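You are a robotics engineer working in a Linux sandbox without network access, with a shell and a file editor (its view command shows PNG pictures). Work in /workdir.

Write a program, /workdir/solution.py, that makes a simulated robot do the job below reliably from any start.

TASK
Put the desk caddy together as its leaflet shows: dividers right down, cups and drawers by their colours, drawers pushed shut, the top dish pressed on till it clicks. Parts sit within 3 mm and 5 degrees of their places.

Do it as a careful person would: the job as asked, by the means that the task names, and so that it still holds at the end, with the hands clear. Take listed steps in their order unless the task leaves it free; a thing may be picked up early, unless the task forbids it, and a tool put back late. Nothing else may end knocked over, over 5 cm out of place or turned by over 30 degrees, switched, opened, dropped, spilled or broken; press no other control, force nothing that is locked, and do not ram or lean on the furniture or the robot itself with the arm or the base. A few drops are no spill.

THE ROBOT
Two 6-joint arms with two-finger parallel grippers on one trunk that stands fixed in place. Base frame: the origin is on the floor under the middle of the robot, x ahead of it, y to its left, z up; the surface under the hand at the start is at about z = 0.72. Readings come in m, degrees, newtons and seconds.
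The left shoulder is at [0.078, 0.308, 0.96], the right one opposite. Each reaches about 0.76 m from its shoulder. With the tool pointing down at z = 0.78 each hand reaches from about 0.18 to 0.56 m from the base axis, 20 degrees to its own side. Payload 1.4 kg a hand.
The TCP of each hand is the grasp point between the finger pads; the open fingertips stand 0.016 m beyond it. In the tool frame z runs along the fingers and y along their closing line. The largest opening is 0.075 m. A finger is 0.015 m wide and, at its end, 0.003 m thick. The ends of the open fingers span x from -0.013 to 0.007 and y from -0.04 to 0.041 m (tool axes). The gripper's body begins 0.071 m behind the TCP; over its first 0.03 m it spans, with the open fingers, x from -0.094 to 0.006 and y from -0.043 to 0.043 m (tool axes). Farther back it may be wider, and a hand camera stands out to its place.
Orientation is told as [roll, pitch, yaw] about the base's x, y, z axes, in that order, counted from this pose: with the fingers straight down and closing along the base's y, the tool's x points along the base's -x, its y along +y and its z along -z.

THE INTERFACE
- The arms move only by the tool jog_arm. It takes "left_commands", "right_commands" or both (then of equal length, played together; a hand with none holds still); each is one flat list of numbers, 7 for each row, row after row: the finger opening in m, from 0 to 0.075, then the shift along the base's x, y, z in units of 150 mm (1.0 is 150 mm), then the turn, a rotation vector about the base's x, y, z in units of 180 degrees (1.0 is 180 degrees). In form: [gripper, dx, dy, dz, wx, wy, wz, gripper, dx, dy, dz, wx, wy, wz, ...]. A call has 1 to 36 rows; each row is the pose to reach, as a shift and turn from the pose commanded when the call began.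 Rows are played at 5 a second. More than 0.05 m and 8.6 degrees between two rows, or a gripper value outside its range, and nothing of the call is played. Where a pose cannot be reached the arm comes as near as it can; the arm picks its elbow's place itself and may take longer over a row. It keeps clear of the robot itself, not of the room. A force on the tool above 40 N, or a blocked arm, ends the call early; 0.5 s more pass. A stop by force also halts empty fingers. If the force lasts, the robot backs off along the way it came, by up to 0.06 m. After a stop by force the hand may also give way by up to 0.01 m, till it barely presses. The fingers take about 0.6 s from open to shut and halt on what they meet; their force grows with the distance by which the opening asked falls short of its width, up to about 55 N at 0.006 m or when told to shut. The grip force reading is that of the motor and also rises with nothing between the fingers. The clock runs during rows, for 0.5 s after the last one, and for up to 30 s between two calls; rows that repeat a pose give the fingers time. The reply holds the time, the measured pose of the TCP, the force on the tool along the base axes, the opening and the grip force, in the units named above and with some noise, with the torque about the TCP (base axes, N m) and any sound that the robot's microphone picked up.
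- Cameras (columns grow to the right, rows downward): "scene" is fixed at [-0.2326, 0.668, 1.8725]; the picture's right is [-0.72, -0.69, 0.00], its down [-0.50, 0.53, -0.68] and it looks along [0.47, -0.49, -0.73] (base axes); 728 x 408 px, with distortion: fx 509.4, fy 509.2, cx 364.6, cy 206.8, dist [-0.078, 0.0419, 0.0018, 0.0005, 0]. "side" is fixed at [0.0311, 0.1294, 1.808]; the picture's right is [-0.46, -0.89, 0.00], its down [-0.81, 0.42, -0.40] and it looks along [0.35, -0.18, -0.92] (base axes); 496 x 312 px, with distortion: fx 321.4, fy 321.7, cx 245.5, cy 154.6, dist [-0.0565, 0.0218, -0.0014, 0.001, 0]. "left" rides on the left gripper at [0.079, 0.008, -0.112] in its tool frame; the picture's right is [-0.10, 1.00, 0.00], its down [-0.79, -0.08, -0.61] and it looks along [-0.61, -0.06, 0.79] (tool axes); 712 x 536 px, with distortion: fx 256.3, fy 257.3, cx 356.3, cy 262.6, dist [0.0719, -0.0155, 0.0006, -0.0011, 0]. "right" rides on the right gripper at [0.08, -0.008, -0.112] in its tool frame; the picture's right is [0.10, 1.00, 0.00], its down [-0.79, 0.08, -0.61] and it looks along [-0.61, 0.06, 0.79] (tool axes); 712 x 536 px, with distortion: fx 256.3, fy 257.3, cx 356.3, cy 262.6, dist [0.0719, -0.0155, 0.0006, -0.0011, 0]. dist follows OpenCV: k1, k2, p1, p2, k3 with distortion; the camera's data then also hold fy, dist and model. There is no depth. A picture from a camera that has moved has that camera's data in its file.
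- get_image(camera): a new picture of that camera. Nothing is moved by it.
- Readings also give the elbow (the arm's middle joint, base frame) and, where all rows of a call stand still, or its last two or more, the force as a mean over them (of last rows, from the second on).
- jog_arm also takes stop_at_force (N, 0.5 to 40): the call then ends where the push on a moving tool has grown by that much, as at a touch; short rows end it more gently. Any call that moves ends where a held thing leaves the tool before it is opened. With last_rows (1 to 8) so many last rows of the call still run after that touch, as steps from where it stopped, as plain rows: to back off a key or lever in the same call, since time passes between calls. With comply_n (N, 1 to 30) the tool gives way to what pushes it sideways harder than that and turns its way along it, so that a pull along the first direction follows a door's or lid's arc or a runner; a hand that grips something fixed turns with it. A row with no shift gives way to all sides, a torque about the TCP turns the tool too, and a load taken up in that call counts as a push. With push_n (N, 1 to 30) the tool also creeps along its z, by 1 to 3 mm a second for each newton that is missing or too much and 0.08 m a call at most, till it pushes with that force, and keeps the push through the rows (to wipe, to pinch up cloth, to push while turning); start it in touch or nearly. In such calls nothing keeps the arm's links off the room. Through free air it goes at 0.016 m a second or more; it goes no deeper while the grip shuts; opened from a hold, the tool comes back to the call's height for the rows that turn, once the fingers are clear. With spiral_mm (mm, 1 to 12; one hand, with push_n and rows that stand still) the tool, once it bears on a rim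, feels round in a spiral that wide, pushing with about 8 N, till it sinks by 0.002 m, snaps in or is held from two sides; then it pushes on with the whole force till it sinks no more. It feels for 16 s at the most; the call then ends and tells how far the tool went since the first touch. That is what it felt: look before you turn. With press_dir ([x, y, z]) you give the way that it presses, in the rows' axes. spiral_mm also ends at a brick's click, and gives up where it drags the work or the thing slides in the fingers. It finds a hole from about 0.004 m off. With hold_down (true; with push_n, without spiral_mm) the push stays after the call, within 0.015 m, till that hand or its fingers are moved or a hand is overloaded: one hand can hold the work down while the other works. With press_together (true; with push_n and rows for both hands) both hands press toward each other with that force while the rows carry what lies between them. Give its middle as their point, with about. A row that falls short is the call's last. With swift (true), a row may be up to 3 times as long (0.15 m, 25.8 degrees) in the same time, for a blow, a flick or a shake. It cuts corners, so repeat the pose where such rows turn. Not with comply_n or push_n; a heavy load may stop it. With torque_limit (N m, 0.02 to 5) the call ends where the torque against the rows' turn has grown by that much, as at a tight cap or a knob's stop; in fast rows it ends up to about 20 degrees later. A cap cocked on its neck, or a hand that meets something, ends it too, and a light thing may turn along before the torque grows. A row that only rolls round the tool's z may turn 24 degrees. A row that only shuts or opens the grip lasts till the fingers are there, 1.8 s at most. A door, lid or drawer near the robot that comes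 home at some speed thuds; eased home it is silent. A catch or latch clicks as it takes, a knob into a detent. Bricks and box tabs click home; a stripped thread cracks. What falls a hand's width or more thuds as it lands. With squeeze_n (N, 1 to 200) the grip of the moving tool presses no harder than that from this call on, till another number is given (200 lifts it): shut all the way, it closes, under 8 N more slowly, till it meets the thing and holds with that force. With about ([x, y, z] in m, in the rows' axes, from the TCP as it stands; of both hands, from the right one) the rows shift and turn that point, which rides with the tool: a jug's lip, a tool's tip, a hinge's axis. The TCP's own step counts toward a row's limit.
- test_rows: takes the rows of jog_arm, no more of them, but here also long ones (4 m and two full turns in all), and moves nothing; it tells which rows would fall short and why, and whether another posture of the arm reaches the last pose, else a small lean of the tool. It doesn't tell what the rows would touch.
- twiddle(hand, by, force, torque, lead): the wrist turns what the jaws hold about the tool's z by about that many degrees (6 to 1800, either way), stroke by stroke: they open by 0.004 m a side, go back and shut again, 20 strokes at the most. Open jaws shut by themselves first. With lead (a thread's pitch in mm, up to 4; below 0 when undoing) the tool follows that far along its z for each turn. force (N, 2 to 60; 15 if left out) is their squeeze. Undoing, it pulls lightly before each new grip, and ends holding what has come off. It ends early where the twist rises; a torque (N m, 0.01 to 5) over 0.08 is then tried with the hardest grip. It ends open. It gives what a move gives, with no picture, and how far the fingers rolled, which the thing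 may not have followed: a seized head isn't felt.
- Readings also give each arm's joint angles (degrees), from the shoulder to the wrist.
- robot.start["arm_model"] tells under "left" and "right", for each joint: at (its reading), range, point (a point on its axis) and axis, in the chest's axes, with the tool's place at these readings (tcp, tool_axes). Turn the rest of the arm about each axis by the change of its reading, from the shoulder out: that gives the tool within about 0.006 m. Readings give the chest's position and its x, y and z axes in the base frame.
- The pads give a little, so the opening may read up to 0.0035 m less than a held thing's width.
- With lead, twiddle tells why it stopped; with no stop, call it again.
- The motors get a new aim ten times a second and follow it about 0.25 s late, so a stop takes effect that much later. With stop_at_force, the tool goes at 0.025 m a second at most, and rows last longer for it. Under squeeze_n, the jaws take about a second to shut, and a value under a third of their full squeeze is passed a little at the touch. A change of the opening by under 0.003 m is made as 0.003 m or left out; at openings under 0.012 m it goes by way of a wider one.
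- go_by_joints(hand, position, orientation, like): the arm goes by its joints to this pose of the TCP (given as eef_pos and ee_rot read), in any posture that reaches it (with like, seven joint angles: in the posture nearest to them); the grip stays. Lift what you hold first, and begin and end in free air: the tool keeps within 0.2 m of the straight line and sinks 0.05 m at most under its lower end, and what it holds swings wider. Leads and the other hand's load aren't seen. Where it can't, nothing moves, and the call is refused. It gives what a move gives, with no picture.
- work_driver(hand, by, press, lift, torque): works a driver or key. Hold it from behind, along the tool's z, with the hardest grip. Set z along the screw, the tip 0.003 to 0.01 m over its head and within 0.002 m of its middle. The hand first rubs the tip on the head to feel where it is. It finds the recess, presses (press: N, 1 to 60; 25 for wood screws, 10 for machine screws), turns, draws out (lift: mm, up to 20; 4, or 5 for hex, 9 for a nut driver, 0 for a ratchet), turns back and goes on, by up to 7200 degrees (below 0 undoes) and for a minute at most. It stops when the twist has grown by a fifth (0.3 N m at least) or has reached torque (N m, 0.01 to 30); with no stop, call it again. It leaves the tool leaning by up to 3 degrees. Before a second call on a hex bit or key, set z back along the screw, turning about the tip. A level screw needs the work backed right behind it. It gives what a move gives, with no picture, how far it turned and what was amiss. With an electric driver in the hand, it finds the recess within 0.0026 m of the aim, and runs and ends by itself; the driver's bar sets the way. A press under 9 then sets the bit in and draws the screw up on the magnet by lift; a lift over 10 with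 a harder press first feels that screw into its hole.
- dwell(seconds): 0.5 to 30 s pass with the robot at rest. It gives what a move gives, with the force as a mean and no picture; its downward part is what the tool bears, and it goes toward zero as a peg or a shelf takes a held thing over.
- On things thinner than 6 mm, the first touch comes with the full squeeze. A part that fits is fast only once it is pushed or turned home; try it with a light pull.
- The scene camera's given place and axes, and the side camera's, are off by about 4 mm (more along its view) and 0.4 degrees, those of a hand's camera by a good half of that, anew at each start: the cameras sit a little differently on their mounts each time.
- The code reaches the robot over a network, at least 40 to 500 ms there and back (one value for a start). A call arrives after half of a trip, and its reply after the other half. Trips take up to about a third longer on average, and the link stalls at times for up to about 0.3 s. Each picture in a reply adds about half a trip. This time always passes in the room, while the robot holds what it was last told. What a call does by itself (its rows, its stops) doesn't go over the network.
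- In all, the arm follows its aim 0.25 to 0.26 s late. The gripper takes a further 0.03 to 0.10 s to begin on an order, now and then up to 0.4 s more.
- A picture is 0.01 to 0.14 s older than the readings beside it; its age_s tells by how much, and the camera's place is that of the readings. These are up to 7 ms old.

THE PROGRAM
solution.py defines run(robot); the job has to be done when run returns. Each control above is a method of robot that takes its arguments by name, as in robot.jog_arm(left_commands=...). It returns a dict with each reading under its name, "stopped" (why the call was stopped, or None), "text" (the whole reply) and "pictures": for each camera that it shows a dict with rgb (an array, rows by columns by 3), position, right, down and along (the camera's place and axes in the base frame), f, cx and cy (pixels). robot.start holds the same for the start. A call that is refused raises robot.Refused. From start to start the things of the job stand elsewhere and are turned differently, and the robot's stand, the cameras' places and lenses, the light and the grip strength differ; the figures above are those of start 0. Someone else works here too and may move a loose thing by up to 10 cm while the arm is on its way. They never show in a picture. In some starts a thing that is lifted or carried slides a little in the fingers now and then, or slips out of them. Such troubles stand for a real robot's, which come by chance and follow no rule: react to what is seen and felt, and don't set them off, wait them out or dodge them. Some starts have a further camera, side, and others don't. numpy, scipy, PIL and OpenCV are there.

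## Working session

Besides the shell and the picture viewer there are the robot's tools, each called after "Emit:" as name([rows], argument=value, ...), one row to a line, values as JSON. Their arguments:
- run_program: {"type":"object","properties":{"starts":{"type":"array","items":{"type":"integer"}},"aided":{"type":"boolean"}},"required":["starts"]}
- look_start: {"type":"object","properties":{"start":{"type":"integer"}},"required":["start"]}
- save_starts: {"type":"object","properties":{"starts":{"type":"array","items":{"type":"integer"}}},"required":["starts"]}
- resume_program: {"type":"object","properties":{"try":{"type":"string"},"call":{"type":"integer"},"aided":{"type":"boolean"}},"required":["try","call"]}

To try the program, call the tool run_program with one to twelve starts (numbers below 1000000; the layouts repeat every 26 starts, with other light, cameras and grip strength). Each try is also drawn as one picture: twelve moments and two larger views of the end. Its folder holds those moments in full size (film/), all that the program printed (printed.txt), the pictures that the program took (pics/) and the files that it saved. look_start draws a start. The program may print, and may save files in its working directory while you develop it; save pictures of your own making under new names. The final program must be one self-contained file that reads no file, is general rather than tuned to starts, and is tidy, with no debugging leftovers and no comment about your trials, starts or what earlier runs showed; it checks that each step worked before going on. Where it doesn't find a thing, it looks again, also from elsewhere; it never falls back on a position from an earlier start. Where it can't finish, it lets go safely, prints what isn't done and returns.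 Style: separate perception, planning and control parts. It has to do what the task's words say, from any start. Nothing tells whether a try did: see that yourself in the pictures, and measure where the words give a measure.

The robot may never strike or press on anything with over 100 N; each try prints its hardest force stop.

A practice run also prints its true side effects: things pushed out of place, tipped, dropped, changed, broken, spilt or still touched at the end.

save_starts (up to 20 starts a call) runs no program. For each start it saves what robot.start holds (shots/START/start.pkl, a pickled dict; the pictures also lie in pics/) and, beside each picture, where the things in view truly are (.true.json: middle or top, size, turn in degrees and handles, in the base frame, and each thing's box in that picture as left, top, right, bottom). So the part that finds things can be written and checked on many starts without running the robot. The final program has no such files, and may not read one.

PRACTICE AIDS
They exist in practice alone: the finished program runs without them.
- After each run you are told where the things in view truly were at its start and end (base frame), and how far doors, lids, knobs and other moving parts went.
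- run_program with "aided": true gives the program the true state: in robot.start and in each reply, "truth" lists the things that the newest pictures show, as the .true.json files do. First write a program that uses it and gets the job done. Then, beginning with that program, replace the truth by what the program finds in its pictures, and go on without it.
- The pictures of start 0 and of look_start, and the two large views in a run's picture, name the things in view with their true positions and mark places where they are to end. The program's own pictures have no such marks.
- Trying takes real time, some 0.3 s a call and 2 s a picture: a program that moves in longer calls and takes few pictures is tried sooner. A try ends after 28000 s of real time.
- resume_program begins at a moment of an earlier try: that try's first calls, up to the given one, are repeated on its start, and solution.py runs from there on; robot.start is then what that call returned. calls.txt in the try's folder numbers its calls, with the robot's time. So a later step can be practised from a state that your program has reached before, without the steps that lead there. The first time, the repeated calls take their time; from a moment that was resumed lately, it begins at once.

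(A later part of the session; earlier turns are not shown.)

View /workdir/runs/043_start114/film.png

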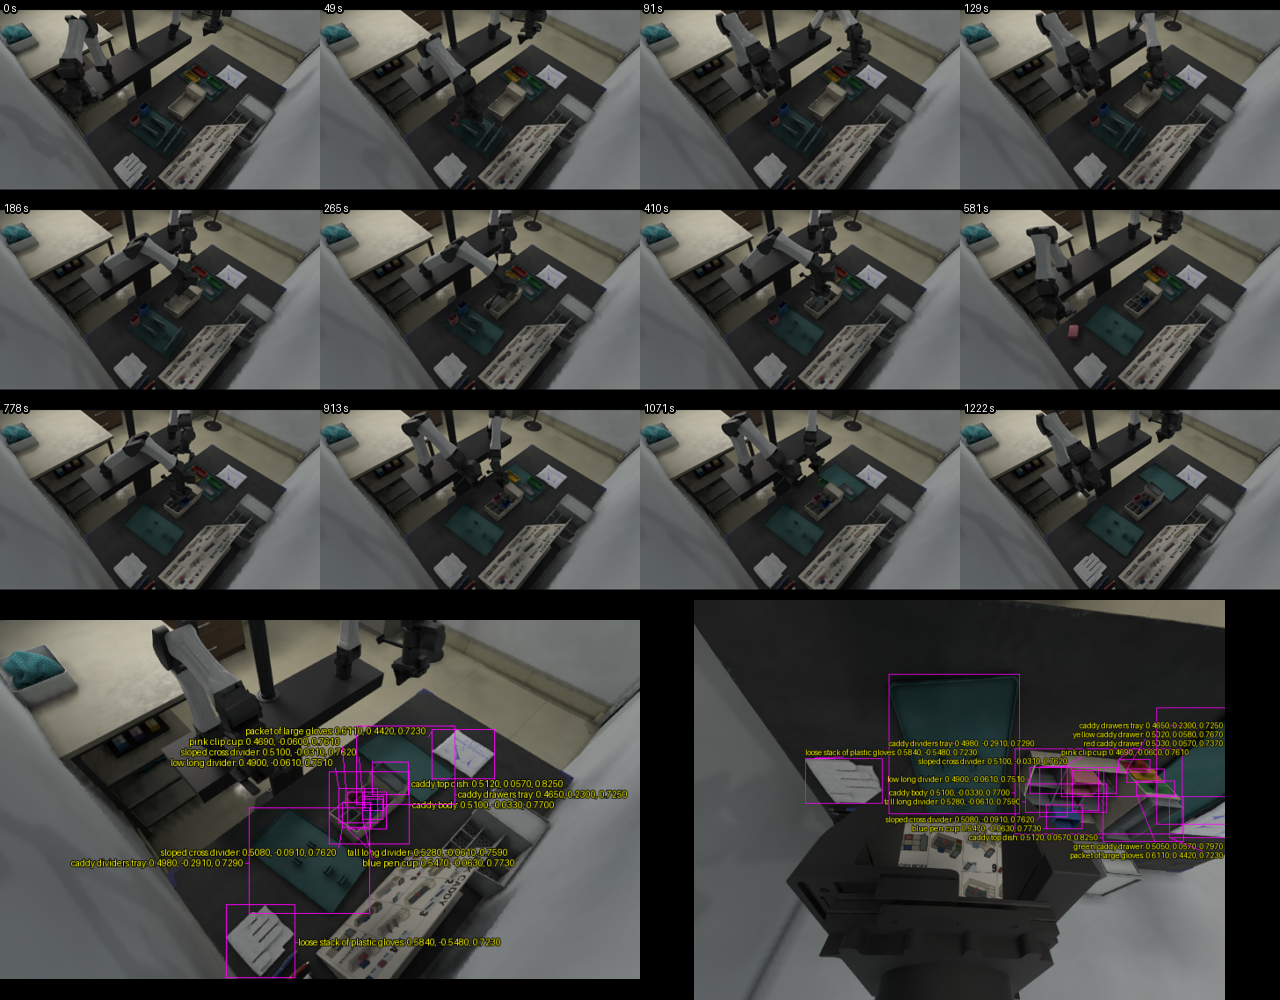

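```bash
cd /workdir; cat src/5_job.py
```

```text
# ======================================================================== planning

ATTEMPTS = 8
CARRY_HEIGHT = 118.0
DRAWER_CARRY_HEIGHT = 86.0
LEFT_POST = tool_pose(-125, -125, 195, heading=42, tilt=35)
RIGHT_POST = tool_pose(95, -160, 160, heading=163, tilt=40)
FINGERTIP = np.array([-2.0, 0.0, 16.0])
HANDLE = np.array([0.0, -71.0, 13.0])
BODY_VIEWS = ((-20, -15, 180, 0, 22), (-40, -50, 180, 70, 20), (-110, -70, 180, 35, 40), (-10, 10, 200, -30, 25))
TRAY_VIEWS = ((40, 20, 165, 0, 22), (-10, 20, 175, 60, 20), (-10, -20, 175, -45, 20))


@dataclass
class Handling:
    """How a kind of part is held and put in.

    grasps: tool poses in the part's axes, the best first.
    post: where the other hand watches from, in the body's axes.
    way: the part's poses in the axes of its seat, from just outside to where it is let go.
    guided: how far from the way's end it can be let go, if the fingers get no farther.
    slack: how far its leading corners may be off that way, along each axis.
    play: how far (mm along each axis, degrees about each) it can be from its seat once it is in.
    leans: how far (degrees) it can be tipped in its holder by the closing fingers.
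    stride: how far it is fed in before its place is checked again.
    watched: whether that check needs the cameras."""
    kind: str
    side: str
    squeeze: float
    grasps: list
    post: np.ndarray
    way: list
    guided: float
    slack: tuple
    play: tuple
    leans: tuple = (0,)
    stride: float = 12.0
    watched: bool = False

    @property
    def ahead(self):
        return unit((self.way[-1] - self.way[0])[:3, 3] * (np.array(self.slack) > 3.5))

    @property
    def length(self):
        return self.depth(self.way[-1])

    @property
    def porch(self):
        """Where a part is carried to before it is measured."""
        return at(*-15 * self.ahead) @ self.way[0]

    def depth(self, place):
        """How far along the way a place is."""
        return (place - self.way[0])[:3, 3] @ self.ahead

    def place(self, depth):
        depths, poses = [self.depth(p) for p in self.way], np.array([untwist(p) for p in self.way])
        beyond = depth - np.clip(depth, depths[0], depths[-1])
        return at(*self.ahead * beyond) @ twist([np.interp(depth, depths, column) for column in poses.T])


@cache
def handling_of(part):
    top = part.shape.high[2]
    if 'long' in part.name:
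        rim = 50 + (top - 54) * 0.72
        return Handling(
            'long divider', 'right', 50, [tool_pose(0, 0, top - 11, 180, tilt) for tilt in (18, 25, 32)], LEFT_POST,
            way=[at(1, 0, rim + 12), at(-2, 0, rim + 6, pitch=0.5), at(-2, 0, rim - 3, pitch=0.5),
                 at(-0.5, 0, rim - 17), at()],
            guided=25, slack=(2, 0.8, 4), play=((0.5, 0.5, 1.5), (0.5, 0.7, 0.3)), leans=tuple(range(0, 21, 2)))
    if 'cross' in part.name:
        return Handling(
            'cross divider', 'right', 50, [tool_pose(0, -7, 54, 90, tilt) for tilt in (18, 21)], LEFT_POST,
            way=[at(0, -3, 80), at(0, -3, 70), at(0, -1, 62), at(0, 1.5, 48), at(0, 1.5, 36), at(z=28), at()],
            guided=21, slack=(1, 2, 4), play=((0.5, 0.5, 1.5), 0.7))
    if 'cup' in part.name:
        rim = 74 if 'blue' in part.name else 55
        return Handling(
            'cup', 'right', 25, [tool_pose(0, 0, top - 1, 90, tilt) for tilt in (14, 19, 24, 30)], LEFT_POST,
            way=[at(z=rim + 8), at(z=0.5)], guided=20, slack=(1, 1, 4), play=((2, 2, 1), 0.8))
    if 'drawer' in part.name:
        return Handling(
            'drawer', 'left', 22, [tool_pose(0, -42, 22, 90, tilt) for tilt in (30, 26, 22)], RIGHT_POST,
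            way=[at(0, -131, 7), at(0, -116, 7), at(0, -107, 2), at(0, -95, 0.8), at(0, -66, 0.8)],
            guided=12, slack=(1, 4, 2), play=((0.4, 4, 0.25), 0.3), watched=True)
    return Handling(
        'dish', 'left', 18, [tool_pose(0, 0, 26, 90, tilt) for tilt in range(20, 46, 5)], at(z=40) @ RIGHT_POST,
        way=[at(-1.5, -2.5, 15.5, -4, 4), at(-1.5, -2.5, 7.5, -4, 4), at(0.7, 1.5, 5, -3.5, 3.5), at(0.3, 0.5, 2)],
        guided=3.8, slack=(1, 1.2, 4), play=((1, 1, 2), (1.2, 1, 0.6)), stride=2.2, watched=True)


def within(goal, distance):
    """A test for being near a pose."""
    return lambda pose: apart(pose, goal)[0] < distance


def comfortable(arm, pose):
    """The pose, moved off the trunk, or drawn toward the shoulder and tilted outward, as far as the arm needs."""
    outward = unit(np.r_[pose[:2, 3] - arm.shoulder[:2], 0])
    turn = Rotation.from_rotvec(np.cross(outward, [0, 0, 1]) * np.radians(1.0)).as_matrix()
    for _ in range(40):
        if arm.ease(pose) > 4:
            break
        if arm.room_from_trunk(pose) <= 4:
            pose = at(x=3) @ pose
        else:
            pose = frame(turn @ pose[:3, :3], pose[:3, 3] - 2 * outward)
    return pose


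def raised(arm, pose, height):
    """A pose that the arm can take over this one, with the TCP at least so high over the desk."""
    return comfortable(arm, at(z=max(0, DESK + height - pose[2, 3])) @ pose)


def viewpoint(arm, x, y, heading, back, height):
    """A pose from which a hand looks along a heading at a point of the desk, without crowding the shoulder."""
    pose = at(x, y, DESK, yaw=heading) @ tool_pose(-back, 0, height, tilt=12)
    return comfortable(arm, at(x=max(0, 270 - pose[0, 3])) @ pose)


def span(part, grasp):
    """How wide a part is between the fingers."""
    return part.shape.size[np.abs(grasp[:3, 1]).argmax()]


def holds(arm, part, grasp):
    return not arm.lost and max(1, span(part, grasp) - 4) < arm.opening < span(part, grasp) + 6


def ease_of_way(arm, handling, seat, grasp):
    return min(arm.ease_for_fine_work(seat @ place @ grasp) for place in (handling.porch, handling.way[-1]))


def ease_of_pick(arm, part, grasp, lean):
    taken = part.pose @ at(roll=lean) @ grasp
    return min(arm.ease(taken), arm.ease(at(z=15) @ taken) + 4)


def choose_grasp(arm, part, seat, may_lean):
    """The grasp, and the lean given to the part, that the arm can best take at the part and at its seat."""
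    handling = handling_of(part)

    def cost(option):
        (rank, grasp), lean = option
        pick, way = ease_of_pick(arm, part, grasp, lean), ease_of_way(arm, handling, seat, grasp)
        return (rank + 0.5 * lean + 0.4 * max(0, 11 - pick) + 0.25 * max(0, 18 - way)
                + 4 * max(0, 3 - pick, -way))
    (_, grasp), lean = min(itertools.product(enumerate(handling.grasps), handling.leans if may_lean else [0]), key=cost)
    return grasp, lean


def possible_grasps(arm, part):
    """The grasp in which a part is held, or those in which it can be picked up, the best first."""
    if part.parent is arm:
        return [inv(part.local)]
    handling = handling_of(part)
    eases = [max(ease_of_pick(arm, part, grasp, lean) for lean in handling.leans) for grasp in handling.grasps]
    return [grasp for grasp, ease in zip(handling.grasps, eases) if ease >= min(5, max(eases))]


def awkwardness(kit, pose, arm, grasps):
    """How ill a place of the body suits an arm with some parts' grasps, and how little room it leaves the drawers."""
    outline = [(x, y, 0) for x in (-120, 120) for y in (-60, 0, 60)] + [(x, -185, 0) for x in (-138, -42)]
    room = kit.off_trays(apply(pose, outline))
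    ease = min(max(ease_of_way(arm, handling_of(part), pose @ kit.seats[part.name], grasp) - 2 * rank
                   for rank, grasp in enumerate(options)) for part, options in grasps.items())
    return (max(0, 20 - ease) / 7) ** 2 + ((yaw_of(pose) - SQUARE_ON) / 8) ** 2 + (max(0, 22 - room) / 8) ** 2


def better_place(kit, arm, parts):
    """A place near the body's own that suits an arm clearly better for some parts, or None."""
    here, grasps = kit.body.pose, {part: possible_grasps(arm, part) for part in parts}
    bad = awkwardness(kit, here, arm, grasps)
    if bad < 3:
        return None

    def cost(place):
        pose = at(*place[:2], DESK, yaw=place[2])
        distance, angle = apart(here, pose)
        return awkwardness(kit, pose, arm, grasps) + (distance / 70) ** 2 + (angle / 40) ** 2
    simplex = np.array([515, here[1, 3], SQUARE_ON]) + np.vstack([np.zeros(3), np.diag([15, -15, 3])])
    x, y, yaw = minimize(cost, simplex[0], method='Nelder-Mead',
                         options={'initial_simplex': simplex, 'xatol': 1, 'fatol': 0.05}).x
    goal = at(x, y, DESK, yaw=yaw)
    dev_say('body', dev_pose(here), bad, dev_pose(goal), awkwardness(kit, goal, arm, grasps))  #dev
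    return goal if awkwardness(kit, goal, arm, grasps) < bad - 2 else None


def place_aside(kit, part):
    """A place near the body's own that leaves the fingers clearly more room round a loose part, or None."""
    def room(shift):
        if kit.off_trays(kit.body.points + shift) < min(4, kit.off_trays(kit.body.points)):
            return -np.inf
        return min(25, kit.body.clearance(part.points - shift)) - norm(shift) / 15
    shift = max((np.array([x, y, 0]) for x, y in itertools.product(range(-48, 49, 6), repeat=2)), key=room)
    return at(*shift) @ kit.body.pose if room(shift) > room(np.zeros(3)) + 7 else None


def off_trunk(points):
    """How far some points stay in front of the trunk or over it."""
    return np.maximum(points[:, 0] - 165, points[:, 2] - 930).min()


def rest_of(pose):
    """On which of its faces a part lies."""
    return max(RESTS, key=lambda rest: rest[2, :3] @ pose[2, :3])


class Righting:
    """Plans one pick and put-down that leaves a fallen or badly turned part nearer to being fit to pick up."""

    def __init__(self, kit, arm, part):
        self.kit, self.arm, self.part = kit, arm, part
        things = kit.body, *kit.trays.values(), *kit.parts
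        self.obstacles = np.vstack([thing.points[::5] for thing in things if thing is not part])

    def next_rest(self, rest):
        """How the part lies after a quarter turn toward upright, about an axis that the fingers can span."""
        across = np.abs(np.cross(rest[2, :3], UPRIGHT[2, :3])) @ self.part.shape.size
        return UPRIGHT if 1 < across < 60 else ON_ITS_REAR

    def grasps(self, rest, following):
        """Grasps that clear the desk both ways that the part is to lie: at its upper edge, or at either end."""
        shape, up, aside = self.part.shape, rest[2, :3], self.next_rest(rest)[2, :3]
        if not 1 < np.abs(np.cross(up, aside)) @ shape.size < 60:
            return []
        inset = np.clip(shape.size - 22, 0, 12) + 10 * (shape.size > 100)
        edges = [frame(np.c_[-end, np.cross(end, up), up], shape.middle + (up + end) * (shape.size / 2 - inset))
                 for end in ((aside, -aside) if following is rest else (aside,))]
        grasps = [edge @ tool_pose(0, 0, 0, tilt=tilt) @ at(yaw=flip)
                  for edge, tilt, flip in itertools.product(edges, range(-20, 66, 5), (0, 180))]
        return [grasp for grasp in grasps
                if all(hand_shape(0).lowest(shape.resting(r, 0, 0, 0) @ grasp) > 2 for r in (rest, following))]

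    def room(self, shape, pose):
        near = self.obstacles[norm(self.obstacles - pose[:3, 3], axis=1) < norm(shape.corners, axis=1).max() + 20]
        return shape.distance(apply(inv(pose), near)).min(initial=20)

    def strain(self, pose, grasp):
        """How near to a limit of the arm or to other things the hand comes in a grasp of the part at a pose."""
        tool, hand = pose @ grasp, hand_shape(span(self.part, grasp) + 16)
        ease = min(self.arm.ease(tool), self.arm.ease(at(z=25) @ tool) + 4, off_trunk(apply(tool, hand.corners)))
        room = self.room(hand, tool) if ease > 2 else -np.inf
        return (max(0, 15 - ease) / 10) ** 2 + (max(0, 10 - room) / 8) ** 2 if room > -3 else np.inf

    def places(self, rest):
        """Free places on the near part of the desk and the trays, where the part may lie in a certain way."""
        shape = self.part.shape
        bounds = Shape([box(*np.c_[shape.low, shape.high].ravel())], False)
        for x, y, yaw in itertools.product((335, 370, 405, 440), range(0, 380, 35), range(0, 360, 30)):
            point = np.array([[x, y * self.arm.sign, DESK]])
            floor = DESK + FLOOR * (self.kit.off_trays(point) < 0)
            pose = shape.resting(at(yaw=yaw) @ rest, *point[0, :2], floor)
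            if self.room(bounds, pose) > 8:
                yield pose

    def plan(self):
        """The grasp and the new place, or None. A part that can't be raised as it lies is turned on the level first."""
        start, rest = self.part.pose, rest_of(self.part.pose)
        for following in (rest,) if rest is UPRIGHT else (self.next_rest(rest), rest):
            picks = sorted(((self.strain(start, g), g) for g in self.grasps(rest, following)), key=lambda p: p[0])
            picks = [(strain, grasp) for strain, grasp in picks[:8] if strain < np.inf]
            later = (handling_of(self.part).grasps if following is UPRIGHT
                     else self.grasps(following, self.next_rest(following)))
            best = np.inf, None
            for pose in self.places(following) if picks and later else ():
                cost, k = min((strain + self.strain(pose, grasp), k) for k, (strain, grasp) in enumerate(picks))
                cost += (apart(start, pose)[0] / 250) ** 2
                if cost < best[0]:
                    cost += min(self.strain(pose, grasp) for grasp in later)
                if cost < best[0]:
                    best = cost, (picks[k][1], pose)
            if best[1]:
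                dev_say('righting', best[0], 'pick', dev_tool(self.arm, start @ best[1][0]), 'put', dev_tool(self.arm, best[1][1] @ best[1][0]), dev_pose(best[1][1]))  #dev
                return best[1]
        return None


# ======================================================================== the job


class Assembler:
    def __init__(self, robot):
        self.kit = Kit()
        self.arms = {side: Arm(robot, side) for side in ('right', 'left')}
        self.scene = Scene(self.kit, list(self.arms.values()))
        self.body, self.trays = self.kit.body, self.kit.trays
        self.origin = None

    def other(self, arm):
        return self.arms['left' if arm.side == 'right' else 'right']

    def seat(self, part):
        return self.body.pose @ self.kit.seats[part.name]

    def offset(self, part):
        """The part's pose in the axes of its seat."""
        return inv(self.seat(part)) @ part.pose

    # ---- getting about

    def safe_height(self, arm, *poses):
        """How high over the desk the TCP must be, turned as it is or as some poses are, to pass over everything."""
        loads = itertools.product([p for p in self.kit.parts if p.parent is arm], [arm.pose, *poses])
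        return max([150] + [CARRY_HEIGHT + tool[2, 3] - p.shape.lowest(tool @ p.local) for p, tool in loads])

    def travel(self, arm, pose):
        """Rises, crosses over and comes down to a pose."""
        height = self.safe_height(arm, pose)
        rise = raised(arm, arm.pose, height)
< truncated lines 315-475 >
...)[:, 2].max() - DESK
        arm.grip(span(part, grasp) + (14 if base is self.body else 17 if part.parent is None else 22 + 1.6 * lean))
        self.travel(arm, raised(arm, part.pose @ at(roll=lean) @ grasp, top + 75))
        self.close_in(arm, base, part, at(roll=lean) @ grasp, top + 55)
        arm.grip(0, handling.squeeze)
        dev_say('gripped', arm.opening, untwist(inv(part.pose @ at(roll=lean) @ grasp) @ arm.pose))  #dev
        if not holds(arm, part, grasp):
            raise Setback(f'the fingers missed the {part.name}')
        taken = part.pose
        part.parent, part.local = arm, inv(grasp)
        if base is self.body:
            self.withdraw(arm, part, handling, handling.depth(self.offset(part)) - 15)
        else:
            self.origin = taken
            arm.glide(taken @ at(roll=lean) @ at(*25 * rest_of(taken)[2, :3]) @ grasp, pace=4)

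    def set_down(self, arm, part, place):
        """Puts a held part down at a place on the desk or a tray."""
        pose = place @ inv(part.local)
        low = handling_of(part).kind == 'drawer' and apart(part.pose, place)[1] < 30
        (self.carry_low if low else self.travel)(arm, comfortable(arm, at(z=25) @ pose))
        arm.glide(comfortable(arm, at(z=-2) @ pose))
        arm.relax()
        arm.grip(arm.opening + 15)
        part.put(place, None)
        arm.glide(raised(arm, arm.pose, self.safe_height(arm)), pace=8)

    def set_right(self, arm, part):
        """Finds a loose part, and stands it up or turns it till it can be picked up as it has to be."""
        for _ in range(6):
            self.find_part(arm, part)
            upright = rest_of(part.pose) is UPRIGHT
            aside = None if part.parent else place_aside(self.kit, part)
            if aside is not None:
                self.shift_body(aside)
                continue
            ease = max(ease_of_pick(arm, part, grasp, 0) for grasp in handling_of(part).grasps)
            plan = None if upright and (part.parent or ease > 2) else Righting(self.kit, arm, part).plan()
            if plan is None:
                break
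            self.pick(arm, part, plan[0])
            self.set_down(arm, part, plan[1])
        if not upright:
            raise Setback(f'the {part.name} has fallen over and cannot be stood up')

    # ---- putting in

    def holding_at(self, part, place):
        """The tool pose that holds a part at a place, in the axes of its seat."""
        return self.seat(part) @ place @ inv(part.local)

    def measure_held(self, arm, part, slide=2.0, turn=1.5):
        """Measures the held part against the body with both cameras; it may have slid or turned between the pads."""
        pads = inv(part.local) @ at(z=8)
        doubts = [doubt((k * slide, 1.2, k * slide), (0.7, k * turn, 0.7), pads) for k in (1, 2.5, 5)]
        fit = self.scene.look([arm, self.other(arm)], self.body, part, doubts)
        if not fit.saw(self.body) or not fit.saw(part, 0.33):
            raise Setback(f'the {part.name} or the body was not seen')

    def line_up(self, arm, part, handling):
        """Carries a held part to just outside its seat."""
        aside = at(x=4 * (handling.kind == 'long divider'))
        if handling.kind == 'drawer':
            self.carry_low(arm, self.holding_at(part, handling.porch))
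        else:
            lift = max(7, CARRY_HEIGHT - 5 - (self.kit.seats[part.name] @ handling.porch)[2, 3])
            self.travel(arm, comfortable(arm, self.holding_at(part, at(z=lift) @ aside @ handling.porch)))
        self.measure_held(arm, part, 4, 2)
        arm.glide(self.holding_at(part, aside @ handling.place(-8)), self.holding_at(part, handling.way[0]), pace=4)

    def aim_part(self, arm, part, handling, place):
        """Brings the leading corners of a held part to where they are at a place."""
        corners = box(*np.c_[part.shape.low, part.shape.high].ravel())
        corners = corners[np.argsort(corners @ handling.ahead)[4:]]

        def miss(tool):
            return np.abs(apply(inv(self.seat(part)) @ tool @ part.local, corners) - apply(place, corners)).max(0)
        arm.settle(self.holding_at(part, place), lambda tool: (miss(tool) < handling.slack).all())
        dev_say('  aimed', miss(arm.pose))  #dev
        if miss(arm.pose).max() > 10:
            raise Setback(f'something is in the way of the {part.name}')

    def advance(self, arm, part, handling, depth, aside):
        """Feeds a held part on from a depth, a little aside of its way at first. Tells whether it got to the end."""
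        end = handling.length + 3
        self.aim_part(arm, part, handling, at(*aside) @ handling.place(depth))
        while depth < end:
            depths = np.linspace(depth, min(depth + handling.stride, end), 2 + int(handling.stride / 4))[1:]
            arm.glide(*[self.holding_at(part, at(*aside) @ handling.place(d)) for d in depths], pace=3.2)
            if handling.watched:
                self.measure_held(arm, part)
            dev_say('  way', handling.place(depths[-1])[:3, 3], dev_pose(inv(handling.place(depths[-1])) @ self.offset(part)))  #dev
            reached = handling.depth(self.offset(part))
            if depths[-1] - reached > 6.5:
                break
            depth, aside = max(depths[-1], reached), aside * 0.7
        return apart(self.offset(part), handling.way[-1])[0] < handling.guided

    def withdraw(self, arm, part, handling, depth=0.0):
        """Takes a held part back along its way to a depth."""
        now = self.offset(part)
        pose = self.holding_at(part, at(*handling.ahead * min(0, depth - handling.depth(now))) @ now)
        arm.glide(pose if arm.can_reach(pose) else comfortable(arm, pose), pace=4)

    def is_on_its_way(self, part, handling):
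        depth = handling.depth(self.offset(part))
        return depth > -5 and apart(self.offset(part), handling.place(depth))[0] < 15

    def insert(self, arm, part, handling):
        """Feeds a part in. Where it catches, it is drawn back, measured and tried again, more and more aside."""
        depth = max(0.0, handling.depth(self.offset(part)))
        if not self.is_on_its_way(part, handling):
            self.line_up(arm, part, handling)
            depth = 0.0
        for attempt in range(12):
            self.measure_held(arm, part)
            aside = RANDOM.uniform(-1, 1, 3) * (np.array(handling.slack) < 1.5) * min(2.0, 0.5 * max(0, attempt - 1))
            if self.advance(arm, part, handling, depth, aside):
                return
            back = 16 if handling.watched else 7
            depth = 0.0 if attempt % 3 == 2 else max(0.0, handling.depth(self.offset(part)) - back)
            self.withdraw(arm, part, handling, depth)
        raise Setback(f'the {part.name} did not go in')

    def release(self, arm, part, handling):
        """Lets go of a part that is in: a cup in the middle of its cell, a divider or the dish pressed down."""
        if handling.kind == 'cup':
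            with suppress(Setback):
                self.measure_held(arm, part, 1, 0.5)
            self.aim_part(arm, part, handling, handling.way[-1])
        elif handling.kind != 'drawer':
            arm.press(arm.pose, np.array([0, 0, -4.0]))
        dev_say('  bottom', dev_pose(self.offset(part)))  #dev
        if handling.kind != 'cup':
            arm.relax()
        place = self.offset(part) if handling.kind == 'drawer' else np.eye(4)
        part.parent, part.local = self.body, self.kit.seats[part.name] @ place
        arm.grip(span(part, handling.grasps[0]) + 14)
        arm.glide(raised(arm, at(z=45) @ arm.pose, 0), pace=8)

    # ---- pushing home

    def with_fingertip(self, point, tilt):
        """The tool pose that sets the shut fingertips at a point of the body."""
        return self.body.pose @ tool_pose(*point, 90, tilt) @ at(*-FINGERTIP)

    def shut_drawer(self, arm, part):
        """Pushes a drawer in by its handle. The strokes are short and rise a little, lest it wedge."""
        arm.grip(0, 20)
        for _ in range(6):
            self.measure_placed(arm, part)
            x, y, z = apply(part.local, HANDLE)
            stroke = 24 if y < HANDLE[1] - 28 else HANDLE[1] + 6 - y
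            start = self.with_fingertip((x, y - 12, z - 3), 45)
            if apart(arm.pose, start)[0] > 25:
                arm.go(at(z=max(35, arm.pose[2, 3] - start[2, 3])) @ start, at(z=35) @ start)
            arm.glide(start, pace=6)
            arm.settle(start, within(start, 2))
            arm.glide(self.with_fingertip((x, y + stroke, z + 3), 45), pace=4)
            dev_say('  pushed', stroke, dev_pose(inv(self.with_fingertip((x, y + stroke, z + 4), 45)) @ arm.pose))  #dev
            arm.glide(self.with_fingertip((x, y + stroke - 20, z + 4), 45), pace=8)
            part.local = at(y=min(stroke, HANDLE[1] - y)) @ part.local
            if y + stroke > HANDLE[1]:
                break

    def press_dish(self, arm, part):
        """Presses on the dish's floor, harder and harder, till it clicks."""
        arm.grip(0, 20)
        tilt = max(range(10, 35, 4), key=lambda t: min(14, arm.ease(self.with_fingertip((TOWER_X, 0, 125), t))))
        self.travel(arm, self.with_fingertip((TOWER_X, 0, 130), tilt))
        self.measure_placed(arm, part)
        touch = self.with_fingertip((TOWER_X, 0, 98), tilt)
        arm.glide(touch)
        for force in (12, 20, 28, 34):
            if not arm.heard_click:
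                arm.press(touch, np.array([0, 0, -force]))
                dev_say('  press', force, dev_pose(inv(touch) @ arm.pose))  #dev
        arm.relax()
        arm.glide(self.with_fingertip((TOWER_X, 0, 135), tilt), pace=8)

    def measure_placed(self, arm, part):
        """Measures a part in the body; it may have stopped anywhere along its way."""
        handling = handling_of(part)
        shift, turn = handling.play
        short = min(0, self.offset(part)[:3, 3] @ handling.ahead)
        part.local = self.kit.seats[part.name] @ at(*short * handling.ahead)
        doubts = [doubt(shift + extra * np.abs(handling.ahead), turn) for extra in (0, 10)]
        fit = self.scene.look([arm, self.other(arm)], self.body, part, doubts, flat_doubt(4, 2))
        if not fit.saw(self.body) or not fit.saw(part, 0.25):
            raise Setback(f'the {part.name} was not seen in the body')

    def is_seated(self, arm, part, tolerance):
        distance, angle = apart(part.pose, self.seat(part))
        dev_say('SEATED?', part.name, distance, angle, dev_truth(self, part))  #dev
        if handling_of(part).kind == 'dish':
            return arm.heard_click
        return distance < tolerance and angle < 4

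    # ---- the whole job

    def fit_part(self, part, tolerance):
        """Takes a part from whatever state it is in to its seat."""
        handling = handling_of(part)
        arm = self.arms[handling.side]
        if part.parent is self.body:
            self.post(self.other(arm), handling)
            self.hover(arm, part, handling)
            self.measure_placed(arm, part)
            if self.is_seated(arm, part, tolerance):
                return
        if part.parent is not self.body or handling.kind != 'drawer':
            self.make_handy(arm, part)
            self.post(self.other(arm), handling)
            if part.parent is not arm:
                self.pick(arm, part, *choose_grasp(arm, part, self.seat(part), part.parent is not self.body))
            arm.heard = ''
            self.insert(arm, part, handling)
            self.release(arm, part, handling)
        if handling.kind == 'drawer':
            self.shut_drawer(arm, part)
        if handling.kind == 'dish':
            self.press_dish(arm, part)
        self.hover(arm, part, handling)
        self.measure_placed(arm, part)
        if not self.is_seated(arm, part, tolerance):
            raise Setback(f'the {part.name} is not right home')

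    def free_hands(self, part):
        """Takes both hands out of touch with everything but a part that is held."""
        handling = handling_of(part)
        for arm in self.arms.values():
            arm.relax()
            if part.parent is arm and not holds(arm, part, inv(part.local)):
                inside = self.is_on_its_way(part, handling) and handling.depth(self.offset(part)) > handling.length / 2
                part.put(part.pose, self.body if inside else None)
            if part.parent is not arm:
                if arm.asked_opening == 0:
                    arm.grip(arm.opening + 14)
                arm.glide(comfortable(arm, arm.pose @ at(z=-15)), pace=8)
            elif self.is_on_its_way(part, handling):
                self.withdraw(arm, part, handling, -15)
            low = part.parent is arm and handling.kind == 'drawer'
            arm.glide(raised(arm, arm.pose, DRAWER_CARRY_HEIGHT if low else self.safe_height(arm)), pace=8)

    def recover(self, part, afresh):
        """After a setback: frees the hands and finds out where things are. To begin afresh, puts the part back."""
        arm = self.arms[handling_of(part).side]
        self.free_hands(part)
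        if part.parent is arm and (afresh or rest_of(self.origin) is not UPRIGHT):
            self.set_down(arm, part, self.origin)
        self.check_body(self.other(arm) if part.parent is arm else arm)
        if part.parent not in (arm, self.body):
            self.set_right(arm, part)

    def persist(self, part):
        """Fits a part, trying again after each setback. Tells whether it is in its seat."""
        for attempt in range(ATTEMPTS):
            try:
                if attempt:
                    self.recover(part, afresh=attempt % 3 == 2 and 'divider' not in part.name)
                self.fit_part(part, 2.2 if attempt < 2 else 3.0)
                return True
            except Setback as setback:
                print(f'Setback: {setback}.')
                dev_say('SETBACK', setback)  #dev
        return False

    def stand_back(self):
        """Puts down what is still held and takes the hands away."""
        for part in self.kit.parts:
            if isinstance(part.parent, Arm):
                with suppress(Setback):
                    self.free_hands(part)
                with suppress(Setback):
                    if isinstance(part.parent, Arm):
                        self.set_down(part.parent, part, self.origin)
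        for arm in self.arms.values():
            with suppress(Setback):
                self.park(arm)

    def assemble(self):
        done = []
        try:
            self.survey()
            done = list(itertools.takewhile(self.persist, self.kit.parts))
            done = [part for part in done if handling_of(part).kind != 'drawer' or self.persist(part)]
        except Setback as setback:
            print(f'Setback: {setback}.')
        self.stand_back()
        print('Not done:', ', '.join(p.name for p in self.kit.parts if p not in done) or 'nothing')


def run(robot):
    Assembler(robot).assemble()
```

```bash
mkdir -p /workdir/dev && cat > /workdir/dev/score.py <<'EOF'
"""Offsets of the parts from their seats, from the true end places (typed in, mm): body, low, tall, cross, cross, blue, pink, red, yellow, green, dish."""
import sys, numpy as np
SEATS = np.array([(0,0,770),(28.5,-19,751),(28.5,19,759),(-1,0,762),(58,0,762),(28.5,38.7,773),(28.5,-38.7,761),(-90,-7,736.9),(-90,-7,766.9),(-90,-7,796.9),(-90,0,825)])
NAMES = 'body low tall crossL crossR blue pink red yellow green dish'.split()
for row in open(sys.argv[1]):
    if not row.strip(): continue
    head, rest = row.split(':')
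    start, yaw = head.split(); yaw = float(yaw)
    P = np.array([[float(v) for v in p.split()] for p in rest.split('|')])
    best = None
    for a in np.radians(yaw + np.linspace(-.5, .5, 11)):
        R = np.array([[np.cos(a), -np.sin(a)], [np.sin(a), np.cos(a)]])
        for dx in np.linspace(-.5, .5, 5):
            for dy in np.linspace(-.5, .5, 5):
                d = (P[:, :2] - P[0, :2] - [dx, dy]) @ R - SEATS[:, :2]
                c = (d[[1, 2, 3, 4, 10]] ** 2).sum()
                if best is None or c < best[0]: best = c, d
    d = best[1]
    n = np.hypot(*d.T)
    print(start, 'worst %.1f %-6s' % (n[1:].max(), NAMES[1 + n[1:].argmax()]), '| dividers %.1f' % n[1:5].max(), '| cups', d[5].round(1), d[6].round(1), '| drawers out', (-d[7:10, 1]).round(1), '| dish %.1f' % n[10])
EOF
cat > /workdir/dev/end043.txt <<'EOF'
108 -91: 536 -41|517 -69|554 -70|536 -40|535 -99|572 -72|497 -68|531 49|531 49|531 49|538 49
109 -92: 518 -42|498 -69|536 -71|518 -40|516 -99|556 -72|478 -69|514 49|514 48|514 49|521 48
110 -96: 509 -107|487 -133|524 -137|509 -106|503 -165|543 -139|467 -132|511 -16|511 -16|511 -16|519 -17
111 -91: 515 1|495 -27|532 -28|514 2|513 -57|552 -29|474 -28|509 92|509 92|509 92|517 91
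112 -91: 525 -41|505 -69|543 -70|524 -40|523 -99|562 -71|485 -70|519 50|519 50|519 49|527 49
113 -91: 526 -46|506 -75|544 -76|526 -46|524 -105|563 -77|486 -75|520 44|521 44|521 44|528 44
114 -91: 510 -33|490 -61|528 -61|510 -31|508 -91|547 -63|469 -60|503 57|502 58|505 57|512 57
115 -90: 520 -49|501 -78|538 -77|519 -48|520 -108|557 -78|482 -79|512 41|512 41|512 41|519 41
116 -92: 508 -46|488 -74|525 -76|507 -45|505 -104|544 -78|467 -74|503 44|504 44|504 44|511 44
117 -92: 554 -37|534 -65|572 -66|554 -36|553 -95|591 -66|515 -66|550 53|550 53|550 53|557 53
118 -93: 524 -34|503 -61|541 -63|523 -33|521 -92|560 -63|484 -60|520 56|520 56|520 56|528 56
119 -99: 505 -51|482 -76|519 -82|505 -49|496 -108|537 -85|462 -73|512 40|512 40|512 40|519 38
EOF
cd /workdir/dev; python3 score.py end043.txt
```

```text
108 worst 2.7 blue   | dividers 0.6 | cups [ 1.7 -2.1] [-0.7  0.3] | drawers out [-0.1 -0.1 -0.1] | dish 0.1
109 worst 0.7 blue   | dividers 0.5 | cups [0.7 0.3] [ 0.4 -0.3] | drawers out [0.2 0.1 0.2] | dish 0.5
110 worst 1.4 blue   | dividers 0.8 | cups [-0.2 -1.4] [ 1.2 -0.3] | drawers out [1. 1. 1.] | dish 0.3
111 worst 1.9 pink   | dividers 0.7 | cups [ 0.5 -0.4] [ 1.6 -1. ] | drawers out [0.9 0.9 0.9] | dish 0.1
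112 worst 1.5 pink   | dividers 0.5 | cups [ 0.5 -0.4] [ 1.5 -0. ] | drawers out [0.9 0.9 0.9] | dish 0.1
113 worst 1.2 blue   | dividers 0.6 | cups [ 1.  -0.7] [ 1.  -0.3] | drawers out [1.1 0.1 0.1] | dish 0.5
114 worst 3.0 yellow | dividers 0.6 | cups [ 1.1 -0.7] [-0.  -1.4] | drawers out [ 1.9  3.  -0.1] | dish 0.5
115 worst 1.5 blue   | dividers 0.9 | cups [ 0.5 -1.4] [1. 1.] | drawers out [-0.1 -0.1 -0.1] | dish 0.3
116 worst 2.0 blue   | dividers 0.6 | cups [ 1.8 -1. ] [ 0.9 -0.7] | drawers out [1.1 0.1 0.1] | dish 0.3
117 worst 1.7 pink   | dividers 0.5 | cups [-0.6 -1.1] [1.7 0.3] | drawers out [-0.1 -0.1 -0.1] | dish 0.1
118 worst 1.3 blue   | dividers 0.6 | cups [-1.1 -0.8] [-0.4  0.5] | drawers out [0.9 0.9 0.9] | dish 0.2
119 worst 1.8 blue   | dividers 0.8 | cups [ 0.3 -1.7] [ 0.2 -0.3] | drawers out [0.3 0.3 0.3] | dish 0.2
```

```bash
cd /workdir; sed -n 312,478p src/5_job.py
```

```text
        """Rises, crosses over and comes down to a pose."""
        height = self.safe_height(arm, pose)
        rise = raised(arm, arm.pose, height)
        arm.local = np.eye(4)
        over = raised(arm, pose, height)
        halfway = arm.forward((arm.joints_for(rise) + arm.joints_for(over)) / 2 + arm.offsets)
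        hump = [raised(arm, halfway, height)] if halfway[2, 3] < DESK + height - 25 else []
        arm.go(rise, *hump, over, pose)

    def carry_low(self, arm, pose):
        """Takes a drawer to a pose by way of the desk's front, passing over the other drawers."""
        height = max(DRAWER_CARRY_HEIGHT, pose[2, 3] - DESK)
        first, last = raised(arm, arm.pose, height), raised(arm, pose, height)
        lane = min(first[0, 3], last[0, 3])
        arm.local = np.eye(4)
        corners = [comfortable(arm, at(lane - last[0, 3], end[1, 3] - last[1, 3]) @ last) for end in (first, last)]
        arm.go(first, *corners, last, comfortable(arm, pose), pace=15)

    def park(self, arm):
        pose = tool_pose(340, 310 * arm.sign, 960, tilt=10)
        if apart(arm.pose, pose)[0] > 40:
            self.travel(arm, pose)

    def clear_away(self, arm):
        """Takes a hand out of the other's way; one that holds a drawer stays low."""
        if any(p.parent is arm and handling_of(p).kind == 'drawer' for p in self.kit.parts):
            self.carry_low(arm, tool_pose(arm.pose[0, 3], 250, DESK + DRAWER_CARRY_HEIGHT, tilt=26))
        else:
            self.park(arm)

    def post(self, arm, handling):
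        """Sets a hand where its camera watches the other hand's work."""
        pose = comfortable(arm, self.body.pose @ handling.post)
        if apart(arm.pose, pose)[0] > 20:
            if norm(self.other(arm).pose[:2, 3] - pose[:2, 3]) < 260:
                self.clear_away(self.other(arm))
            self.travel(arm, pose)

    def hover(self, arm, part, handling):
        """Sets a hand where its own camera sees a part in the body from the front."""
        y, tilt = (-138, 30) if handling.kind == 'drawer' else (-20, 22)
        self.travel(arm, raised(arm, self.seat(part) @ tool_pose(0, y, part.shape.high[2] + 45, 90, tilt), 135))

    def lookouts(self, arm, x, y):
        """Takes a hand to one place after another from which it sees the desk round a point."""
        heading = np.clip(np.degrees(np.arctan2(y - arm.shoulder[1], x - arm.shoulder[0])), -25, 25)
        for dx, dy in ((0, 0), (-50, 0), (0, 90), (0, -90), (60, 0)):
            self.travel(arm, viewpoint(arm, x + dx, y + dy, heading, 80, 250))
            yield x + dx, y + dy

    # ---- finding things

    def find_base(self, arm, base, x, y):
        """Finds the body or a tray round a point."""
        if not any(self.scene.discover(arm, base, *place) for place in self.lookouts(arm, x, y)):
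            raise Setback(f'the {base.name} was not found')

    def survey(self):
        """Finds the body and the trays, and calibrates each arm from several views of them."""
        for arm in self.arms.values():
            with suppress(Setback):
                arm.jump(tool_pose(340, 310 * arm.sign, 980, tilt=10))
        for arm in self.arms.values():
            self.survey_base(arm, self.body, -30, BODY_VIEWS)
            self.survey_base(arm, self.trays[arm.side], 280 * arm.sign, TRAY_VIEWS)
            self.park(arm)

    def survey_base(self, arm, base, y, views):
        for _ in range(3):
            with suppress(Setback):
                self.find_base(arm, base, 505, y)
                seen = [self.scene.sight(arm, base)]
                for dx, dy, z, heading, tilt in views:
                    place = at(*base.pose[:3, 3]) @ tool_pose(dx, -dy * arm.sign, z, -heading * arm.sign, tilt)
                    self.travel(arm, comfortable(arm, place))
                    seen.append(self.scene.sight(arm, base))
                if sum(seen) >= 3 and any(seen[-2:]):
                    return
            self.scene.forget(base)
        raise Setback(f'the {base.name} could not be measured')

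    def check_body(self, arm):
        """Makes sure where the body is, looking for it widely if it has moved."""
        fit = self.scene.look([arm], self.body, base_doubt=flat_doubt(6, 3))
        if fit.saw(self.body) and fit.amount[self.body] > 120:
            return
        self.clear_away(self.other(arm))
        self.find_base(arm, self.body, *self.body.pose[:2, 3])

    def find_part(self, arm, part):
        """Finds a part that is not where it was."""
        tray = self.trays[arm.side]
        self.park(self.other(arm))
        for place in self.lookouts(arm, *apply(part.pose, part.shape.middle)[:2]):
            if not self.scene.look([arm], tray, base_doubt=flat_doubt(6, 3)).saw(tray, 0.35):
                self.scene.discover(arm, tray, *tray.pose[:2, 3])
            if part.parent is tray and self.scene.look([arm], tray, part, [flat_doubt(6, 4)]).saw(part, 0.5):
                return
            if self.scene.spot(arm, part, *place) and self.inspect(arm, part):
                return
        raise Setback(f'the {part.name} was not found')

    def inspect(self, arm, part):
        """Looks at a spotted part from near by and from several sides. Tells whether it is there."""
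        x, y, _ = apply(part.pose, part.shape.middle)
        views = []
        for heading in (-60, 60, 0):
            self.travel(arm, viewpoint(arm, x, y, heading, 50, 150))
            views.append(self.scene.snapshot(arm))
        return self.scene.recognise(views, part)

    # ---- the body

    def shift_body(self, goal):
        """Slides the body over the desk by its tower."""
        arm = self.arms['left']
        self.park(self.other(arm))
        grasps = [tool_pose(TOWER_X, 0, 96, 90, tilt) for tilt in range(24, 61, 6)]
        grasp = max(grasps, key=lambda g: min(16, arm.ease(at(z=30) @ self.body.pose @ g), arm.ease(goal @ g)))
        arm.grip(FULLY_OPEN)
        self.travel(arm, raised(arm, self.body.pose @ grasp, 160))
        self.close_in(arm, self.body, None, grasp, 140)
        arm.grip(0, 25)
        held = inv(arm.pose) @ self.body.pose
        arm.glide(goal @ grasp, pace=4)
        arm.relax()
        slid = arm.pose @ held
        self.body.local = at(*slid[:2, 3], DESK, yaw=yaw_of(slid))
        arm.grip(FULLY_OPEN)
        arm.glide(raised(arm, arm.pose, 160), pace=10)
        self.check_body(arm)

    def make_handy(self, arm, part):
        """Slides the body to where an arm works well on it, for this part and the arm's next ones."""
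        parts = [p for p in self.kit.parts
                 if p is part or handling_of(p).side == arm.side and p.parent is not self.body]
        for _ in range(2):
            goal = better_place(self.kit, arm, parts)
            if goal is None:
                return
            if part.parent is self.arms['left']:
                self.set_down(arm, part, self.origin)
            self.shift_body(goal)

    # ---- picking up

    def close_in(self, arm, base, part, grasp, hover):
        """Brings the open fingers down round a part, or the body, looking again on the way."""
        thing = part or base
        unsure = doubt((3, 3, 1), (0.5, 0.5, 2)) if thing.parent else doubt((3, 3, 2), (1.5, 1.5, 2))
        least = 0.5 if thing.parent is self.kit.drawers_tray else 0.33
        for height, slack in ((hover, 6), (hover - 30, 4), (0, 4), (0, 2)):
            if not self.scene.look([arm], base, part, [unsure]).saw(thing, least):
                raise Setback(f'the {thing.name} is not where it was')
            goal = raised(arm, thing.pose @ grasp, height)
            if slack > 2:
                arm.glide(goal, pace=6)
            if not arm.settle(goal, within(goal, slack)) and apart(arm.pose, goal)[0] > 5.5:
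                raise Setback(f'the fingers met something near the {thing.name}')

    def pick(self, arm, part, grasp, lean=0):
        handling, base = handling_of(part), part.parent or self.trays[arm.side]
        dev_say('grasp', part.name, 'lean', lean, 'tilt', np.degrees(np.arccos(-grasp[2, 2])), 'ease', arm.ease(part.pose @ at(roll=lean) @ grasp))  #dev
        top = apply(part.pose, part.shape.corners)[:, 2].max() - DESK
        arm.grip(span(part, grasp) + (14 if base is self.body else 17 if part.parent is None else 22 + 1.6 * lean))
        self.travel(arm, raised(arm, part.pose @ at(roll=lean) @ grasp, top + 75))
        self.close_in(arm, base, part, at(roll=lean) @ grasp, top + 55)
```

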